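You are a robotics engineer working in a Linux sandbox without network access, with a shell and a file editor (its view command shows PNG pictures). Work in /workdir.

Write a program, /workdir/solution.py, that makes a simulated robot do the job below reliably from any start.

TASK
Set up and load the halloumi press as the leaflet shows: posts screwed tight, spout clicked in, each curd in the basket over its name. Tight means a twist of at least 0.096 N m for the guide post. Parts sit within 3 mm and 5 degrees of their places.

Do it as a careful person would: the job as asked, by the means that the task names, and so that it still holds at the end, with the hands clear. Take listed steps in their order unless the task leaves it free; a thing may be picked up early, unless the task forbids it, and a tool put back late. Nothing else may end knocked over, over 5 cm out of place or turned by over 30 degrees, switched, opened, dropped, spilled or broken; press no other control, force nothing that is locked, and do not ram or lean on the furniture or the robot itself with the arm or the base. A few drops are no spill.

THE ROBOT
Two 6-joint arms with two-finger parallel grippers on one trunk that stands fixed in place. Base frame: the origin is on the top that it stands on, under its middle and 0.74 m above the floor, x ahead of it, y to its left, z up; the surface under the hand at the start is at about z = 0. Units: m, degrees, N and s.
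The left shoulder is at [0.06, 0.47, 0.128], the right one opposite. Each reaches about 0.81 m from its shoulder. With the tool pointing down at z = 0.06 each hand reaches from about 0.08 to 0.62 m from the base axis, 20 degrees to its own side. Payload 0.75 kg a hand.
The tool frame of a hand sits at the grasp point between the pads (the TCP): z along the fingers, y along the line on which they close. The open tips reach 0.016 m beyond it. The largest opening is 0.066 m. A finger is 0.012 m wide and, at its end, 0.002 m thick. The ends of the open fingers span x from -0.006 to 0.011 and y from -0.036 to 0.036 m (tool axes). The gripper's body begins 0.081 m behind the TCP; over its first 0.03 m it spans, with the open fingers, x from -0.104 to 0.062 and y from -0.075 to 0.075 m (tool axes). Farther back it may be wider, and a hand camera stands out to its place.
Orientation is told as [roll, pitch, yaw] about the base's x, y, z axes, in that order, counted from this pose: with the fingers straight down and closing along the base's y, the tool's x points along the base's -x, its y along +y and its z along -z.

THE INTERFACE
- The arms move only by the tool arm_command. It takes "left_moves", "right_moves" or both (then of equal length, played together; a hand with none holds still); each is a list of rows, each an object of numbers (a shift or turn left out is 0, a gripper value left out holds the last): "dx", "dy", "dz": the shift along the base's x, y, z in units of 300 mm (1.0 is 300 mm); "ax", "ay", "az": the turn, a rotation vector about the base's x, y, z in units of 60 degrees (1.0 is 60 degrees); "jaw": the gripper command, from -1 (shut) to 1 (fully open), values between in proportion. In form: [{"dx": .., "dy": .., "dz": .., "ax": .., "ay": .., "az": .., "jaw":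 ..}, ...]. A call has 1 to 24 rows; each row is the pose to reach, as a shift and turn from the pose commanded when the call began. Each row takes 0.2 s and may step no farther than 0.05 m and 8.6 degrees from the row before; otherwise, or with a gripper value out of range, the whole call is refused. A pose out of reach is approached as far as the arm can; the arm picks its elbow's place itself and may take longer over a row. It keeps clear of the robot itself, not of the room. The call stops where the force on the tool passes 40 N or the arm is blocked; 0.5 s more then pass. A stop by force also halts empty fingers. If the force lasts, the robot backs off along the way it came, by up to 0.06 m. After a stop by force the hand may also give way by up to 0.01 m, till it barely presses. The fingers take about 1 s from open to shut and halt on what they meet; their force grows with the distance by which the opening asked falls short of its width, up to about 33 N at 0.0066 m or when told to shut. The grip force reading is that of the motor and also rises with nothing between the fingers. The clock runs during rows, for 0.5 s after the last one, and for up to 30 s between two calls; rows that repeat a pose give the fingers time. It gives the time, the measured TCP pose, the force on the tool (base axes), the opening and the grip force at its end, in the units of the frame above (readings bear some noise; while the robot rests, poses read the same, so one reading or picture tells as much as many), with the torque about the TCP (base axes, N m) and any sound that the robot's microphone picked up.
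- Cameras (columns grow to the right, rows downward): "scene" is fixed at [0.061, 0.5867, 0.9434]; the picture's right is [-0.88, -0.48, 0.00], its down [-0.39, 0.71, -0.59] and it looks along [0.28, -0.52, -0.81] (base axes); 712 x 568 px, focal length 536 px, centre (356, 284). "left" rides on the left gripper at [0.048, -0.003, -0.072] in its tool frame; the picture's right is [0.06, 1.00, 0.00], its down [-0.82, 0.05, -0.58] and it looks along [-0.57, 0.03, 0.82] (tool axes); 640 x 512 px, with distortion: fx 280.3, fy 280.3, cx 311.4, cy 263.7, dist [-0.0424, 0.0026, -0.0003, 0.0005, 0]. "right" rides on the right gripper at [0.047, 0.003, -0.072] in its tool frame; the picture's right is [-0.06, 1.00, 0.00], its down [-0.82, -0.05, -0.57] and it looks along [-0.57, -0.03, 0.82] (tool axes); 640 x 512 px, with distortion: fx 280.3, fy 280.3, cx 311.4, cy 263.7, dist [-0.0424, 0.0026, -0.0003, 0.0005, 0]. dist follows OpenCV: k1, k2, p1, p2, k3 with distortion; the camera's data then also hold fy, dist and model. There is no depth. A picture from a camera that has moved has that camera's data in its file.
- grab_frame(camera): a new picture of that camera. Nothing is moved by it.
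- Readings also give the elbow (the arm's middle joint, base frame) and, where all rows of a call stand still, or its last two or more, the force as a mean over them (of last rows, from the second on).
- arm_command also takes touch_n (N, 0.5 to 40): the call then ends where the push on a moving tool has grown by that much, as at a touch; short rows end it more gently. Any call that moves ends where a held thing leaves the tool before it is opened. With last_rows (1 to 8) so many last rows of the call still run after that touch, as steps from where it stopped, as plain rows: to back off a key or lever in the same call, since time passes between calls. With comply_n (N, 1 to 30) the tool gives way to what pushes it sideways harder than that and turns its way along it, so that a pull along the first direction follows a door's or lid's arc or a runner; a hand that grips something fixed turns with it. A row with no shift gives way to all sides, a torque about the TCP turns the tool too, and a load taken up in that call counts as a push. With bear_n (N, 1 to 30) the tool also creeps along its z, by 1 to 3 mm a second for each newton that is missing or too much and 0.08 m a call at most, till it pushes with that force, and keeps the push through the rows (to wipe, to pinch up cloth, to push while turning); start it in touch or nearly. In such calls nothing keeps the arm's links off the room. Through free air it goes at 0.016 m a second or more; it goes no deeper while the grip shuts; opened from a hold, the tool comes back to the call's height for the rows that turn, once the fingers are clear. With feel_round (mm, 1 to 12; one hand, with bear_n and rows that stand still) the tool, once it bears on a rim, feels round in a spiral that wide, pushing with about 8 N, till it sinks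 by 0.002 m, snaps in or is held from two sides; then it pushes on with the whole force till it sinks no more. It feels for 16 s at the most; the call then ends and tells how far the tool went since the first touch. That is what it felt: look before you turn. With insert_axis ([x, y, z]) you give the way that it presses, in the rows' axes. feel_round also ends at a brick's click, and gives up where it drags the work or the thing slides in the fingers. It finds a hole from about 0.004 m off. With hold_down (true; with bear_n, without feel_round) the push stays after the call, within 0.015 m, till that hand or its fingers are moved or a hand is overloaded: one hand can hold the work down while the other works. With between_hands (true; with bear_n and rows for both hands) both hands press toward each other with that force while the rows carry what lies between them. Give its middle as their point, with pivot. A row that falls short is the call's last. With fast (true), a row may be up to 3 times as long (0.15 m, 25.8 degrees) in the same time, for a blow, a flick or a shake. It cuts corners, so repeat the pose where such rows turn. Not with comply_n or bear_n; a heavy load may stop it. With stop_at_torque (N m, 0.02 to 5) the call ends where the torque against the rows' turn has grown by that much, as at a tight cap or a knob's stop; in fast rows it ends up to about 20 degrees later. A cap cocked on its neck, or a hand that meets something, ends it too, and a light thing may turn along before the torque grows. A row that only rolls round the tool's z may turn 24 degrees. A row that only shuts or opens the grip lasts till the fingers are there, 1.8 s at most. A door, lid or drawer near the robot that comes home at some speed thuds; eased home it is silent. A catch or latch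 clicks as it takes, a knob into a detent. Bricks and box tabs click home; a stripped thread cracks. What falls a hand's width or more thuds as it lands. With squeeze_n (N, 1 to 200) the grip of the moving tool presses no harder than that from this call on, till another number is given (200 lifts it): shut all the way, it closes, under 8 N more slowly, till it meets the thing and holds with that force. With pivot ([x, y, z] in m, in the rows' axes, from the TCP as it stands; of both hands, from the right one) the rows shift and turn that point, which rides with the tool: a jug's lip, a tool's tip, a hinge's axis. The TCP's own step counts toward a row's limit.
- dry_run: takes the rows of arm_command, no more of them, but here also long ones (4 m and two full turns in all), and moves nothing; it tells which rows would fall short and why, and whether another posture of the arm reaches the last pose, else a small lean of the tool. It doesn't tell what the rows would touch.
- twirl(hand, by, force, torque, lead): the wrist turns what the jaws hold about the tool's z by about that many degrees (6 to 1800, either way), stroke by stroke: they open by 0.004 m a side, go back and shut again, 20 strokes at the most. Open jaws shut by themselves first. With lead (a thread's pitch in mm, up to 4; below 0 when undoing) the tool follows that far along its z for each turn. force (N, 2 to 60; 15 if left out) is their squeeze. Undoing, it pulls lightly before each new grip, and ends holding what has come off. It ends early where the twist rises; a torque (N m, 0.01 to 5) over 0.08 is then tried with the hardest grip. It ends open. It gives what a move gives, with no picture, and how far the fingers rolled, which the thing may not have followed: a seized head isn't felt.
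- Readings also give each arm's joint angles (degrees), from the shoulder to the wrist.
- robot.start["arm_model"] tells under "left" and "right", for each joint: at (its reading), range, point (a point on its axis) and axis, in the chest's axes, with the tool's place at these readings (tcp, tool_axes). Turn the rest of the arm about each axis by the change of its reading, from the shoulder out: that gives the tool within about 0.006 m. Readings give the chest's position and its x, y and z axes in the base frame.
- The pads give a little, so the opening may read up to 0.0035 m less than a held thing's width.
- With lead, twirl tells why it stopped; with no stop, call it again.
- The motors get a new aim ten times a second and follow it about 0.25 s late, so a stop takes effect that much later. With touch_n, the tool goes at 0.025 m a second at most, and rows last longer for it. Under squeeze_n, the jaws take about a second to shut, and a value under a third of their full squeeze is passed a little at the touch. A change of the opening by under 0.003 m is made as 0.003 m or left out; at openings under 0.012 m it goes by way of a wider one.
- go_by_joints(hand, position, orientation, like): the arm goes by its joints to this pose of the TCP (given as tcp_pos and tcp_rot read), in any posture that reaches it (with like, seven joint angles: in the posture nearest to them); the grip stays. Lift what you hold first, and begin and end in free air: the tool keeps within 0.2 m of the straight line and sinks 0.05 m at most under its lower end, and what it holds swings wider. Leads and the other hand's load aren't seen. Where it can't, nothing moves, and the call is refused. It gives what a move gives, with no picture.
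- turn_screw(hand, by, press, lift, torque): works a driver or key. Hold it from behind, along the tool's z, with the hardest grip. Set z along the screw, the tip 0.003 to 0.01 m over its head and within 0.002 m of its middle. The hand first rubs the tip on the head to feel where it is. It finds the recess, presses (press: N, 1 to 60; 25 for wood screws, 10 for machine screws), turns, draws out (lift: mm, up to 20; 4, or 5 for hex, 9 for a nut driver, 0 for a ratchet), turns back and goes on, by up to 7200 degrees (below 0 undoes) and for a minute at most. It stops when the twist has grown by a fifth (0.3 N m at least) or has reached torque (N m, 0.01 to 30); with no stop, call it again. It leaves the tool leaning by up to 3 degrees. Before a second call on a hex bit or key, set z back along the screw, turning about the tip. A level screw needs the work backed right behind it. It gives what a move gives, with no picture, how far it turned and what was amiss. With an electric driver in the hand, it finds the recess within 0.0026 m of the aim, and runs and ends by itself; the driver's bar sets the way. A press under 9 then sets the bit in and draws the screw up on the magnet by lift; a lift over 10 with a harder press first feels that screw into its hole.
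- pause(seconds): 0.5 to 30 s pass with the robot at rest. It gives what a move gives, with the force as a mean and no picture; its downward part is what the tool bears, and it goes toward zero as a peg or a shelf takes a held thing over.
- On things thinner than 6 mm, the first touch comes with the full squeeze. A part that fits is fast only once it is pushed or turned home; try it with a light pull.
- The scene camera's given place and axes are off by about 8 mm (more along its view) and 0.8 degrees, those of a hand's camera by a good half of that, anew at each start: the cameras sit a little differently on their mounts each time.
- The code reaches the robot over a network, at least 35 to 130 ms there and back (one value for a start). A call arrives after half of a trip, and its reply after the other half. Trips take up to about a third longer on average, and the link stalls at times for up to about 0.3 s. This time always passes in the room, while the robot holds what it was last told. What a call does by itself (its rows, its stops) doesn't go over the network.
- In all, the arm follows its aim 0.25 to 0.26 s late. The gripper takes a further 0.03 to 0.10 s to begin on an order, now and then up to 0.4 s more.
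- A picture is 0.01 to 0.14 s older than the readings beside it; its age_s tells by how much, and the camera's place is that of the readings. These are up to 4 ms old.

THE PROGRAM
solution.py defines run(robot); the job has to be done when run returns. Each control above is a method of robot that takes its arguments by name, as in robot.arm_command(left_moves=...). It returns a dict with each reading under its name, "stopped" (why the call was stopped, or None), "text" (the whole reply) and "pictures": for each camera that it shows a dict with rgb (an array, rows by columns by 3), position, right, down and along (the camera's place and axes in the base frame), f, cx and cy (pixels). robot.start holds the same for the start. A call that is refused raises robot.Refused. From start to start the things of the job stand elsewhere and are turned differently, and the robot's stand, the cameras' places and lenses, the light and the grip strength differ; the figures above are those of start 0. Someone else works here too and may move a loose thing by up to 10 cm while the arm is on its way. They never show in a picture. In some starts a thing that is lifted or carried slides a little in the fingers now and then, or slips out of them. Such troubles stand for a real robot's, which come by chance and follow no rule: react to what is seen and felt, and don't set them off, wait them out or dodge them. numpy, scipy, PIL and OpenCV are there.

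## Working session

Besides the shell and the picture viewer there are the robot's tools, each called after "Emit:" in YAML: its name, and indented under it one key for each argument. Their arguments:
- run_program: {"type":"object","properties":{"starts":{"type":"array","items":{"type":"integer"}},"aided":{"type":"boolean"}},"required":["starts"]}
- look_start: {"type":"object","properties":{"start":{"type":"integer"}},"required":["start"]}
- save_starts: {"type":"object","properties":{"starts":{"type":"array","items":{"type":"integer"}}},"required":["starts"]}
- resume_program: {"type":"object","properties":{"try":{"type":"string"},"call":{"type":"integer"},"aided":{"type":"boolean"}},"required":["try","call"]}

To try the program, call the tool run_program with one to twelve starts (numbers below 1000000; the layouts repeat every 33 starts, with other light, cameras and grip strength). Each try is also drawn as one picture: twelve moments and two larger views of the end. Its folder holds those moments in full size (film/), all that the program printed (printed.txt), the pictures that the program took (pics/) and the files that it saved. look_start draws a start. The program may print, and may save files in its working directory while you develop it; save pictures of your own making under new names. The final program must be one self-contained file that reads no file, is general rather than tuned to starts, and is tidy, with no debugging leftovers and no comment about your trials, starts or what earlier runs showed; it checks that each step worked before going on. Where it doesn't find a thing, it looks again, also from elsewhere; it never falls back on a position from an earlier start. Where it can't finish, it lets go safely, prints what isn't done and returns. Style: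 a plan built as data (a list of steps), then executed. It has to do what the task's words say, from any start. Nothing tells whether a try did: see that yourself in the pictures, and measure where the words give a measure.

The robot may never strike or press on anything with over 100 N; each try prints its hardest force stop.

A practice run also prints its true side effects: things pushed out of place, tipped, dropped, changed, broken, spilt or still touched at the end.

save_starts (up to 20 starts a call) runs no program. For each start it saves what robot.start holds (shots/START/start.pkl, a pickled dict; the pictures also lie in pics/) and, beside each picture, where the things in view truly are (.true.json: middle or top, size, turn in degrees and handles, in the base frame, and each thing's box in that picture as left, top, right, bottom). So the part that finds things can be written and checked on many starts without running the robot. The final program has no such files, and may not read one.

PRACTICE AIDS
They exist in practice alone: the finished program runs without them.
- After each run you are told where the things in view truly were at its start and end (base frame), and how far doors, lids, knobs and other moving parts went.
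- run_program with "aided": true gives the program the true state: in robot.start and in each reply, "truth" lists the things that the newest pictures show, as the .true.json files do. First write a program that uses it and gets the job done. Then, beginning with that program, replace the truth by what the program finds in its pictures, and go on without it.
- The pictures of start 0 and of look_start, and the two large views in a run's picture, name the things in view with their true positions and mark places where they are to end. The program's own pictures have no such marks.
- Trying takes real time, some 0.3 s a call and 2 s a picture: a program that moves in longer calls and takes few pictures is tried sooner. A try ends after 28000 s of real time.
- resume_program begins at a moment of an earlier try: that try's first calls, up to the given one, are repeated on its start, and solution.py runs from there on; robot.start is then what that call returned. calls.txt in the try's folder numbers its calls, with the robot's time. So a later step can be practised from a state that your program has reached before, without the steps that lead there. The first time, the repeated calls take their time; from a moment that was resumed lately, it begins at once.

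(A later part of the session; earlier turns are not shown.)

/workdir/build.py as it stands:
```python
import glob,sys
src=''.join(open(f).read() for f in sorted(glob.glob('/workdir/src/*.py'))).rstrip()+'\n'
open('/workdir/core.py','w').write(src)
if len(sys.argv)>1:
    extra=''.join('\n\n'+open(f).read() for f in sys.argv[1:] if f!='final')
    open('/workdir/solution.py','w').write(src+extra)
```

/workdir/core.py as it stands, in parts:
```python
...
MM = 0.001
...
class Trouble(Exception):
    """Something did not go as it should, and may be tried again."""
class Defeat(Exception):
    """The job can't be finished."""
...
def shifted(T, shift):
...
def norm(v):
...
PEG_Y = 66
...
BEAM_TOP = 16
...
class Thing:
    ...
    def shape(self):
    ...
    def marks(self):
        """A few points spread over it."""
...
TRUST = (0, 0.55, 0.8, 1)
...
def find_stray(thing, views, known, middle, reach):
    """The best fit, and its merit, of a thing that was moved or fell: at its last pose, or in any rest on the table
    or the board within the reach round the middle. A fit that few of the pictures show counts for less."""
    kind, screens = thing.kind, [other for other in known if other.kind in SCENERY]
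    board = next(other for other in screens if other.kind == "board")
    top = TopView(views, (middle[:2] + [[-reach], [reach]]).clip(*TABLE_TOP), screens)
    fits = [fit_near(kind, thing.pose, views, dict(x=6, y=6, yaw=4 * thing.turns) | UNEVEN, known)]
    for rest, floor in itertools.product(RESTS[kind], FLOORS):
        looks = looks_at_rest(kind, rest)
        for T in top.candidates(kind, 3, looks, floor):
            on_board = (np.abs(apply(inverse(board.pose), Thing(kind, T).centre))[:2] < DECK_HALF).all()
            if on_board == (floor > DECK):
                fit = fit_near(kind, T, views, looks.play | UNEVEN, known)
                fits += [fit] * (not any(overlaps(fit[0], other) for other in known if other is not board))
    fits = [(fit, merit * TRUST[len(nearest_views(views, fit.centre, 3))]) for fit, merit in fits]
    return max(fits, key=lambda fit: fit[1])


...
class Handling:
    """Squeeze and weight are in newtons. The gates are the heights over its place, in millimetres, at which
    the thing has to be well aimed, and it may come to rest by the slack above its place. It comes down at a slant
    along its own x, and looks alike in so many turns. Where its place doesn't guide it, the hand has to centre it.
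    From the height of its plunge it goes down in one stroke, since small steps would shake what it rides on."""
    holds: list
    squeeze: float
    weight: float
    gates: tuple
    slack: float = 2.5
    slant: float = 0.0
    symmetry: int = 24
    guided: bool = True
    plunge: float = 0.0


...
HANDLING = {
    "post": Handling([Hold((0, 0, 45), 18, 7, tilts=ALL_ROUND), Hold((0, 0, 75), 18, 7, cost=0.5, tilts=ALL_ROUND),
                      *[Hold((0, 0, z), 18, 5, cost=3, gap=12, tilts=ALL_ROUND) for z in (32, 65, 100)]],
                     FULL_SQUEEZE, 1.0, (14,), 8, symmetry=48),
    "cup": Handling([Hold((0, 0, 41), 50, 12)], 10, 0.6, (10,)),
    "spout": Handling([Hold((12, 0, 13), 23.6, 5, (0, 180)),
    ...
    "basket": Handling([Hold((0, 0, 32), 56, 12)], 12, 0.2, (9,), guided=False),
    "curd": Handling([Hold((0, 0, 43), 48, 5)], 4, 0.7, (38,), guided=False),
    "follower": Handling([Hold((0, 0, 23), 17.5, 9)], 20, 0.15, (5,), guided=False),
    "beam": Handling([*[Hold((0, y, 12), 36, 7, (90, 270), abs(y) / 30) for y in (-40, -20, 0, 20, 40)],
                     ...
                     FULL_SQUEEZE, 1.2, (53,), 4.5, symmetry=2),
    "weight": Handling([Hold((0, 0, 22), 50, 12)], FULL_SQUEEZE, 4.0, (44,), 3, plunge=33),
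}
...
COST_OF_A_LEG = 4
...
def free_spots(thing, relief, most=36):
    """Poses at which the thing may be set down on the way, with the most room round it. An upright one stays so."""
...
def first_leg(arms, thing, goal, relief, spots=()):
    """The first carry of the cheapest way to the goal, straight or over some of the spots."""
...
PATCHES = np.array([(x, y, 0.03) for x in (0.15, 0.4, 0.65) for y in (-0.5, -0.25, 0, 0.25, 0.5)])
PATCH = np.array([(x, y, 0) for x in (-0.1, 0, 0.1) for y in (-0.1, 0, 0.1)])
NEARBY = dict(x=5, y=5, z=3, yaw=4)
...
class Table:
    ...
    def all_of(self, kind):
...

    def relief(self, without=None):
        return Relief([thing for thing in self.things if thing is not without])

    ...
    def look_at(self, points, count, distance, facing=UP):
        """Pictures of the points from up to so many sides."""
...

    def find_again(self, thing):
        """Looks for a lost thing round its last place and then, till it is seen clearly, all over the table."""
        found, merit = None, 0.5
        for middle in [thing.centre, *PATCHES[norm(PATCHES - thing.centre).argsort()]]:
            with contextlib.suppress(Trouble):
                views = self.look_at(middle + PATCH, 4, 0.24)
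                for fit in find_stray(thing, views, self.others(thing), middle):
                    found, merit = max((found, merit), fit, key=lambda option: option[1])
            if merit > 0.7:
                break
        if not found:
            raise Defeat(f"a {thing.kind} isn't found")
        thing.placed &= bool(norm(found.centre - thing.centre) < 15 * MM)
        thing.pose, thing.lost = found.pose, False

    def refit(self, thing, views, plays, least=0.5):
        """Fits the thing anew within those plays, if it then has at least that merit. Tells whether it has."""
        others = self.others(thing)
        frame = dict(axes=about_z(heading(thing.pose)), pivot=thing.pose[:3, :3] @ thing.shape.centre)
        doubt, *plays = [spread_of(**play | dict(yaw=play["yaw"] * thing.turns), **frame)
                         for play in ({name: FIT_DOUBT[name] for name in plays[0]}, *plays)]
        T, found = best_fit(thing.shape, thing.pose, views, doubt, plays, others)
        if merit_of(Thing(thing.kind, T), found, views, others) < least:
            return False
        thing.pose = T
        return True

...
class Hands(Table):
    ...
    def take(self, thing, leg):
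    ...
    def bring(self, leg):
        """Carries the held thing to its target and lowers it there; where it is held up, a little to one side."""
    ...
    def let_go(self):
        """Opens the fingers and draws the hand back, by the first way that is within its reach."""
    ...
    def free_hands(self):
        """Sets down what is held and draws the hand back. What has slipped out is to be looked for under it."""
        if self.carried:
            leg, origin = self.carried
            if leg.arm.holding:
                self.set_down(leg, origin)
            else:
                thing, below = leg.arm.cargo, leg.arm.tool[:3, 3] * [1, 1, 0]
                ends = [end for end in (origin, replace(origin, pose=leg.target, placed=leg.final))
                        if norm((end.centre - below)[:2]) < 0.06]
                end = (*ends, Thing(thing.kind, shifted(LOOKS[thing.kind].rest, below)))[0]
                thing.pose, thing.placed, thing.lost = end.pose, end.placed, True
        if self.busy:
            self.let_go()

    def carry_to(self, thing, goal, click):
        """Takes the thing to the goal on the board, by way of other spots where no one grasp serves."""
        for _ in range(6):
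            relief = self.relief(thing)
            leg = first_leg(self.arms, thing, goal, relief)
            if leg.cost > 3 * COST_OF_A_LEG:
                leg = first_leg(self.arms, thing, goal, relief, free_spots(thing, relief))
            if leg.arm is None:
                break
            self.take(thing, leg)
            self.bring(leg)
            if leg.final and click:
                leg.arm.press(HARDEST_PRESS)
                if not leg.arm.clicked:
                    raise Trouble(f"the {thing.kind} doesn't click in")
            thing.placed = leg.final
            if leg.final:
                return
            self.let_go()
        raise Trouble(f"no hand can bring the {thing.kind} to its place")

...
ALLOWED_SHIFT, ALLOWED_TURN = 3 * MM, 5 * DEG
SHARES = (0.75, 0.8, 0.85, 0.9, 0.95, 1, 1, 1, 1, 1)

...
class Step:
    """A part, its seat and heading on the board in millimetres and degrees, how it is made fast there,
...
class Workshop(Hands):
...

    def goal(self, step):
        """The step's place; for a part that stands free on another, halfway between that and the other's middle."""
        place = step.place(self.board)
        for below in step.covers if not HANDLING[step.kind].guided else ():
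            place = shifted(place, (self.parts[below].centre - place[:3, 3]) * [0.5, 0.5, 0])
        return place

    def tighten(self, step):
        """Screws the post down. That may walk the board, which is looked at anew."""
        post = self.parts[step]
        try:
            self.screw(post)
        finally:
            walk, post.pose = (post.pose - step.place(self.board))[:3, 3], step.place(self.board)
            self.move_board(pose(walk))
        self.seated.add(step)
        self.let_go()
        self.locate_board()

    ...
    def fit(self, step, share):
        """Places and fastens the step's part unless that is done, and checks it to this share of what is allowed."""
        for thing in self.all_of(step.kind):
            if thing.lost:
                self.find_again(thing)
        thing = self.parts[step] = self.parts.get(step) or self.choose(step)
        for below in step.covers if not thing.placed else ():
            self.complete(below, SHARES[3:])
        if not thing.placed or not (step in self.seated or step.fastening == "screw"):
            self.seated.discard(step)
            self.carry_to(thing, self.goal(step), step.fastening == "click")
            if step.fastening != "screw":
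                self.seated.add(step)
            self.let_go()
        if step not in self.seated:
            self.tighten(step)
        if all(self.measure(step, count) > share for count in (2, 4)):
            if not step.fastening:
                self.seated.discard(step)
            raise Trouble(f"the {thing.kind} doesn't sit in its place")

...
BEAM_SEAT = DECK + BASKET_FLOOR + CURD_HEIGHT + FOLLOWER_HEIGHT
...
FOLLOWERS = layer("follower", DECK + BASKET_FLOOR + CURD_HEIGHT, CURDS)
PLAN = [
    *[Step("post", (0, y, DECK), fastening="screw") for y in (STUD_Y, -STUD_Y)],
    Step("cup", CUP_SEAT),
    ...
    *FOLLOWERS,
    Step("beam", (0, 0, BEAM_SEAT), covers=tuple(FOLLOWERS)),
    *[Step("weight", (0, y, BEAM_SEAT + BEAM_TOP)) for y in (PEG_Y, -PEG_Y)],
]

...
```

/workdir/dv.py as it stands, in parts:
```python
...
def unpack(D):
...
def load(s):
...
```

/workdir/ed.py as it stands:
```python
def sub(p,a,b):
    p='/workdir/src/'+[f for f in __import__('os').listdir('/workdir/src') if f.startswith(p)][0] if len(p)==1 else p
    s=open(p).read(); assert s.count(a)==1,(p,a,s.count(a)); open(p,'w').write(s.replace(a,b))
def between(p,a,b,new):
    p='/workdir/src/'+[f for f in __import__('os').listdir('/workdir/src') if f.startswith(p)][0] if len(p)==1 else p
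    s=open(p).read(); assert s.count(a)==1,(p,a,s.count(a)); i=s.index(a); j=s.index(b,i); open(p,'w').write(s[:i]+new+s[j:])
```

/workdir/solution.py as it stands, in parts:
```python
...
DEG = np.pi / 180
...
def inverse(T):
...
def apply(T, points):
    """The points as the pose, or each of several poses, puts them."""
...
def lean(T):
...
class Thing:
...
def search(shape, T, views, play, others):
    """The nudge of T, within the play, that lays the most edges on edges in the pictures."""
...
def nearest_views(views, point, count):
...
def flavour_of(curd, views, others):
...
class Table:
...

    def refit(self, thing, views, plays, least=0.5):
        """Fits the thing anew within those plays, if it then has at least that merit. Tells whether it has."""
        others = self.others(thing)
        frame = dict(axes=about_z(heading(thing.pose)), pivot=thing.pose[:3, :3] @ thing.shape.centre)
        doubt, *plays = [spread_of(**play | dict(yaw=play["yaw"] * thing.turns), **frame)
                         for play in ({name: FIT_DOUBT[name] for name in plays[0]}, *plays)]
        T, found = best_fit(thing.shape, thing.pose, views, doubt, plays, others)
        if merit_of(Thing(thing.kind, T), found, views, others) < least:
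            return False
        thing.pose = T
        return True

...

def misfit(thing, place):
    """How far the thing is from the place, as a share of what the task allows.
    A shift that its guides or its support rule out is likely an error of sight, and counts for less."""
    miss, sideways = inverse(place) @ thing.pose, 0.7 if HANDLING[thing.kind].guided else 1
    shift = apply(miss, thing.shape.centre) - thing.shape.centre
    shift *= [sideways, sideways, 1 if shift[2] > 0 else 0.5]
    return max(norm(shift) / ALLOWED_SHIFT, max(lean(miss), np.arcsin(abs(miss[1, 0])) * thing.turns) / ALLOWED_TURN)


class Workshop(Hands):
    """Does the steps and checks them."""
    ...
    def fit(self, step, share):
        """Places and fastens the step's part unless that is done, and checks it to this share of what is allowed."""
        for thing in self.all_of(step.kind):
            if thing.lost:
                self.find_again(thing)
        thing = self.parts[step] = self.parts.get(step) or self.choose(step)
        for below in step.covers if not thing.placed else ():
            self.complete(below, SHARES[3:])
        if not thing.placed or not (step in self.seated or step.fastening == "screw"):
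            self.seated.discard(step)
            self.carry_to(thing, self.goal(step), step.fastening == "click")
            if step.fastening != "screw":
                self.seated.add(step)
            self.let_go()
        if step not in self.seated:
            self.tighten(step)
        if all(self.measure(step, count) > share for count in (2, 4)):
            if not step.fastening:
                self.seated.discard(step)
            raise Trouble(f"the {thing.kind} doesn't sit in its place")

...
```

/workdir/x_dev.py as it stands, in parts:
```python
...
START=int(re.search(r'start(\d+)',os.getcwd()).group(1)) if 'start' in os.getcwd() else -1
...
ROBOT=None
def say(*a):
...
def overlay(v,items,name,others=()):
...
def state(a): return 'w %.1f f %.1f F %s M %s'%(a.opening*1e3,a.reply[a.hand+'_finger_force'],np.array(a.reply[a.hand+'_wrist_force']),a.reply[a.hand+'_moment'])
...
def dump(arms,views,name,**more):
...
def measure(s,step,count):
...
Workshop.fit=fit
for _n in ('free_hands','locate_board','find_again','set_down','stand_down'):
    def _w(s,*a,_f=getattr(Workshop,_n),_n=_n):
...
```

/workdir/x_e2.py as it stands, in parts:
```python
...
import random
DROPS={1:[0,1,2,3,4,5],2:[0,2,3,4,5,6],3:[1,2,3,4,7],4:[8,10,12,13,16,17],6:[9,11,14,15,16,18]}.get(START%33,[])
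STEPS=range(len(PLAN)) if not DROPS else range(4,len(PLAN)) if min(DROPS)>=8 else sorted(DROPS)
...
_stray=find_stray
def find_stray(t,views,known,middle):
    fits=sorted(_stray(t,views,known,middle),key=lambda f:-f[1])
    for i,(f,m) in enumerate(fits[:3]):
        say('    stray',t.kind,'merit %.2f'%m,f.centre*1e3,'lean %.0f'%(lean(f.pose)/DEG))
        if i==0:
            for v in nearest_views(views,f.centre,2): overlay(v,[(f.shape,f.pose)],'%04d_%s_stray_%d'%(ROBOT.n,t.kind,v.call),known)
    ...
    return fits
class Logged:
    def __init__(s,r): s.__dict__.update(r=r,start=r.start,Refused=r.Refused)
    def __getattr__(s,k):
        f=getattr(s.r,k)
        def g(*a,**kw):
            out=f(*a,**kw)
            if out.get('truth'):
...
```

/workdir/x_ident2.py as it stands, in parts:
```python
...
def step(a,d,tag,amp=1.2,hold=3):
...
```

```bash
cd /workdir && cat > e_2.py <<'E'
from ed import *
between('h','    def find_again','    def refit','''    def find_again(self, thing):
        """Looks for a lost thing round its last place and then all over the table, and closely at what seems to be it.
        Loose things beside it, which it may have knocked, are checked too."""
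        last, best, others = replace(thing), (None, 0.5, []), self.others(thing)
        for middle in [last.centre, *PATCHES[norm(PATCHES - last.centre).argsort()]]:
            with contextlib.suppress(Trouble):
                hint, merit = find_stray(last, self.look_at(middle + PATCH, 6, 0.24), others, middle, 0.2)
                if merit > 0.35:
                    thing.pose = hint.pose
                    views = self.look_at(hint.marks, 4, 0.15 + 0.5 * hint.shape.radius)
                    fit = find_stray(hint, views, others, hint.centre, hint.shape.radius + 0.04)
                    best = max(best, (*fit, views), key=lambda option: option[1])
            found, merit, views = best
            thing.pose = (found or last).pose
            if merit > 0.64:
                break
        if not found:
            raise Defeat(f"a {thing.kind} isn't found")
        thing.lost, thing.placed = False, last.placed and bool(norm(found.centre - last.centre) < 15 * MM)
        for other in self.loose_beside(thing, 30 * MM):
            other.lost = not self.refit(other, views, [NEARBY])

''')
sub('h','''    def relief(self, without=None):''','''    def loose_beside(self, thing, within):
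        """The loose parts that come so near to the thing, as seen from above; the nearest first."""
        skin = cKDTree(thing.marks[:, :2])
        gaps = {other: skin.query(other.marks[:, :2])[0].min() for other in self.others(thing)
                if other.kind in HANDLING and not other.placed}
        return sorted((other for other in gaps if gaps[other] < within), key=gaps.get)

    def relief(self, without=None):''')
between('h','    def carry_to','            self.take(thing, leg)\n            self.bring(leg)\n            if leg.final and click','''    def make_room(self, thing):
        """Sets the nearest loose part that a hand can take on a free spot, away from the thing."""
        for other in self.loose_beside(thing, 90 * MM):
            relief = self.relief(other)
            for spot in free_spots(other, self.relief()):
                if norm(spot[:3, 3] - thing.centre) > other.shape.radius + thing.shape.radius + 0.09:
                    leg = replace(first_leg(self.arms, other, spot, relief), final=False)
                    if leg.arm:
                        self.take(other, leg)
                        self.bring(leg)
                        return self.let_go()
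        raise Trouble(f"no hand can bring the {thing.kind} to its place")

    def carry_to(self, thing, goal, click):
        """Takes the thing to the goal on the board, by way of other spots where no one grasp serves."""
        for _ in range(6):
            relief = self.relief(thing)
            leg = first_leg(self.arms, thing, goal, relief)
            if leg.cost > 3 * COST_OF_A_LEG:
                leg = first_leg(self.arms, thing, goal, relief, free_spots(thing, relief))
            if leg.arm is None:
                self.make_room(thing)
                continue
''')
sub('h','''            self.let_go()
        raise Trouble(f"no hand can bring the {thing.kind} to its place")

    def rehearse''','''            self.let_go()
        raise Trouble(f"the {thing.kind} gets no nearer to its place")

    def rehearse''')
sub('h','''        for thing in self.all_of(step.kind):
            if thing.lost:
                self.find_again(thing)
        thing = self.parts''','''        for thing in 2 * self.things:
            if thing.lost:
                self.find_again(thing)
        thing = self.parts''')
between('h','    def goal(self','    def tighten','''    def goal(self, step):
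        """The step's place, shifted along with the part that it goes on."""
        place = step.place(self.board)
        for below in step.covers:
            offset = self.parts[below].centre - replace(self.parts[below], pose=below.place(self.board)).centre
            place = shifted(place, HANDLING[step.kind].follows * offset * [1, 1, 0])
        return place

''')
sub('h','''    Step("beam", (0, 0, BEAM_SEAT), covers=tuple(FOLLOWERS)),
    *[Step("weight", (0, y, BEAM_SEAT + BEAM_TOP)) for y in (PEG_Y, -PEG_Y)],
''','''    BEAM,
    *[Step("weight", (0, y, BEAM_SEAT + BEAM_TOP), covers=(BEAM,)) for y in (PEG_Y, -PEG_Y)],
''')
sub('h','''PLAN = [
''','''BEAM = Step("beam", (0, 0, BEAM_SEAT), covers=tuple(FOLLOWERS))
PLAN = [
''')
sub('h','SHARES = (0.75, 0.8, 0.85, 0.9, 0.95, 1, 1, 1, 1, 1)','SHARES = (0.6, 0.7, 0.8, 0.9, 0.95, 1, 1, 1, 1, 1)')
sub('g','''Where its place doesn't guide it, the hand has to centre it.
    From the height of its plunge it goes down in one stroke, since small steps would shake what it rides on."""''','''Where its place doesn't guide it, the hand has to centre it.
    Its goal follows the part below it by a share of that one's offset. From the height of its plunge it goes down
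    in one stroke, since small steps would shake what it rides on."""''')
sub('g','''    plunge: float = 0.0
''','''    follows: float = 0.0
    plunge: float = 0.0
''')
sub('g','4, 0.7, (38,), guided=False)','4, 0.7, (38,), guided=False, follows=0.5)')
sub('g','0.15, (5,), guided=False)','0.15, (5,), guided=False, follows=0.5)')
sub('g','(44,), 3, plunge=33)','(44,), 3, follows=1, plunge=33)')
E
python3 e_2.py && python3 build.py && cat t_pl.py && python3 t_pl.py 2>&1 | tail -20; grep -h "PLACE" runs/032_start{7,13,18,24}/log.txt | awk '{k=$3; for(i=1;i<=NF;i++) if($i=="misfit") a[k]=a[k]" "$(i+1)} END{for(k in a) print k,a[k]}'
```

```text
# first measure after each placement, per kind
import glob,re,sys,numpy as np
for pat in sys.argv[1:]:
    D={}
    for f in sorted(glob.glob(pat+'/log.txt')):
        pend=None
        for l in open(f):
            m=re.match(r'\[\d+\] (\w+) .* tilt (\d+)/(\d+).* final',l)
            if m: pend=m.group(1)
            m=re.search(r'PLACE (\w+) \[([^\]]*)\] misfit (\S+)',l)
            if m and m.group(1)==pend:
                v=np.array(m.group(2).split(),float); pend=None
                if np.isfinite(float(m.group(3))): D.setdefault(m.group(1),[]).append(np.hypot(*v[:2]))
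    print(pat)
    for k,v in D.items(): v=np.array(v); print('  %-9s n %2d median %.1f  p90 %.1f  >1.6: %d  >2.25: %d'%(k,len(v),np.median(v),np.percentile(v,90),(v>1.6).sum(),(v>2.25).sum()))
basket  0.54 0.56 0.22 0.37 0.50 0.52 0.56 0.26 0.38 0.19 0.58 0.38 0.23 0.17 0.55 0.36 0.21 0.37 0.21 0.33 0.29 0.36 0.25 0.29 0.25 0.23 0.30 0.29 0.30 0.39 0.32 0.32 0.27 0.26 0.40
weight  0.42 0.44 0.50 0.24 0.27 0.23 0.13 0.33
curd  1.30 1.31 0.53 0.37 0.39 0.36 0.54 0.38 0.44 0.35 0.41 0.41 0.33 0.33 0.26 0.13 0.38 0.37 0.27 0.17 0.26 0.24 0.14 0.64 0.16 1.02 0.97 0.55 0.13 0.67 0.04 0.54 0.22 0.64 0.25 0.32 0.38 0.26 0.22 0.34 0.40 0.18 0.19 0.24
beam  0.31 0.14 0.27 0.11
follower  0.44 0.34 1.10 1.09 0.43 0.11 0.26 0.24 0.43 0.08 0.87 0.81 0.40 0.13 0.11 0.34 0.19 0.24 0.38 0.29 0.20 0.18 0.67 0.39 0.41 0.13 0.91 0.83 0.27 0.53 0.09 0.19 0.32 0.61 0.05 0.24 0.40 0.42 0.13 0.37 1.08 1.15 0.31 0.45 1.18 1.14 0.29 0.35 0.29 0.44 0.33 0.36 0.40 0.07 0.62 0.13
spout  0.07 0.22 0.08 0.14 0.56 0.15 0.08 0.12
cup  0.18 0.15 0.21 0.17 0.32 0.33 0.16 0.23
post  0.15 0.19 0.16 0.08 0.11 0.10 0.16 0.10
```

```bash
cd /workdir && cat > e_3.py <<'E'
from ed import *
sub('h','''fit = find_stray(hint, views, others, hint.centre, hint.shape.radius + 0.04)''','''fit = find_stray(thing, views, others, hint.centre, hint.shape.radius + 0.04)''')
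sub('f','''    fits = [(fit, merit * TRUST[len(nearest_views(views, fit.centre, 3))]) for fit, merit in fits]
''','''    fits = [(fit, merit * TRUST[len(nearest_views(views, fit.centre, 3))]
             * (0.5 if thing.flavour and thing.flavour != flavour_of(fit, views, known) else 1)) for fit, merit in fits]
''')
sub('f','''or the board within the reach round the middle. A fit that few of the pictures show counts for less."""''','''or the board within the reach round the middle. It counts for less if few pictures show it, or of another flavour."""''')
between('h','def misfit','    return max(norm(shift)','''def misfit(thing, place):
    """How far the thing is from the place, as a share of what the task allows.
    A shift down into its support is likely an error of sight, and counts for less."""
    miss = inverse(place) @ thing.pose
    shift = apply(miss, thing.shape.centre) - thing.shape.centre
    shift[2] *= 1 if shift[2] > 0 else 0.5
''')
sub('h','''        if all(self.measure(step, count) > share for count in (2, 4)):''','''        if all(self.measure(step, count) > max(share, HANDLING[step.kind].guided) for count in (2, 4)):''')
sub('h','''"""Places and fastens the step's part unless that is done, and checks it to this share of what is allowed."""
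        for thing in 2 * self.things:
            if thing.lost:
                self.find_again(thing)
''','''"""Places and fastens the step's part unless that is done, and checks it: one that stands free
        to this share of what is allowed, since the parts that follow may still shift it."""
        self.find_the_lost()
''')
sub('h','''    def refit(self''','''    def find_the_lost(self):
        """Looks for all lost things, and then for those that were missed beside them."""
        for thing in self.things + self.things:
            if thing.lost:
                self.find_again(thing)

    def refit(self''')
sub('h','SHARES = (0.6, 0.7,','SHARES = (0.65, 0.7,')
between('/workdir/x_e2.py','def find_stray','class Logged','''def find_stray(t,views,known,middle,reach):
    f,m=_stray(t,views,known,middle,reach); say('    stray',t.kind,'reach %.2f merit %.2f'%(reach,m),f.centre*1e3,'lean %.0f'%(lean(f.pose)/DEG))
    for v in nearest_views(views,f.centre,1): overlay(v,[(f.shape,f.pose)],'%04d_%s_stray_%d'%(ROBOT.n,t.kind,v.call),known)
    dump([v.arm for v in views],views,'stray_%04d.pkl'%ROBOT.n,thing=dict(t.__dict__),known=[dict(k.__dict__) for k in known],middle=middle,reach=reach)
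    return f,m
''')
sub('/workdir/x_e2.py',".get(START%33,[])",".get(START%33,[])*(START<66)")
sub('/workdir/x_dev.py',"'set_down','stand_down')","'set_down','stand_down','make_room')")
E
python3 e_3.py && python3 build.py x_dev.py x_e2.py && python3 -c "
import solution" && cat > t_room.py <<'E'
from dv import *
import re
# offline check of make_room on the jammed states
for run,n0,kind,pos in [('032_start4',515,'curd',(.332,-.432)),('032_start1',130,'post',(.359,-.32))]:
    ns=sorted(int(re.search(r'_(\d+)\.pkl',f).group(1)) for f in glob.glob(f'state/{run}_*.pkl'))
    D=pickle.load(open(f'runs/{run}/stray_{n0:04d}.pkl','rb')); A,views=unpack(D)
    arms,_=state(run,ns[0]); known=[Thing(**k) for k in D['known']]; t=Thing(**D['thing'])
    f,m=find_stray(t,views,known,D['middle'],.2); t.pose=f.pose; t.lost=False
    s=Workshop.__new__(Workshop); s.arms=arms; s.things=known+[t]
    for a in arms: a.cargo=None
    print(run,m,t.centre,[(o.kind,np.round(o.centre,3),s.refit(o,views,[NEARBY])) for o in s.loose_beside(t,.03)])
    def take(o,leg): print('take',o.kind,o.centre,'->',leg.target[:3,3],'lean',lean(leg.target)/DEG,leg.arm.hand,leg.cost); s.o=o
    def bring(leg): s.o.pose=leg.target
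    s.take,s.bring,s.let_go=take,bring,lambda:None
    goal=(PLAN[10] if kind=='curd' else PLAN[0]).place(s.board)
    for i in range(3):
        t0=time.time(); r=s.relief(t); leg=first_leg(arms,t,goal,r,free_spots(t,r)); print(' cost',leg.cost,'%.0fs'%(time.time()-t0))
        if leg.arm: break
        try: s.make_room(t)
        except Trouble as e: print(e); break
        print('  %.0fs'%(time.time()-t0))
E
timeout 560 python3 t_room.py
```

```text
032_start4 1.1096471448743481 [ 0.33 -0.43  0.02] [('weight', array([ 0.39, -0.43,  0.01]), True), ('post', array([ 0.31, -0.34,  0.01]), False)]
 cost inf 4s
take weight [ 0.39 -0.43  0.02] -> [ 0.12 -0.    0.  ] lean 0.0 right 4.2
  5s
 cost 12.293376823853414 4s
032_start1 1.0014523260761776 [ 0.36 -0.32  0.01] [('post', array([ 0.38, -0.32,  0.01]), False)]
 cost inf 18s
take weight [ 0.28 -0.44  0.01] -> [ 0.27 -0.    0.  ] lean 0.0 right 4.2
  46s
 cost inf 17s
no hand can bring the post to its place
```

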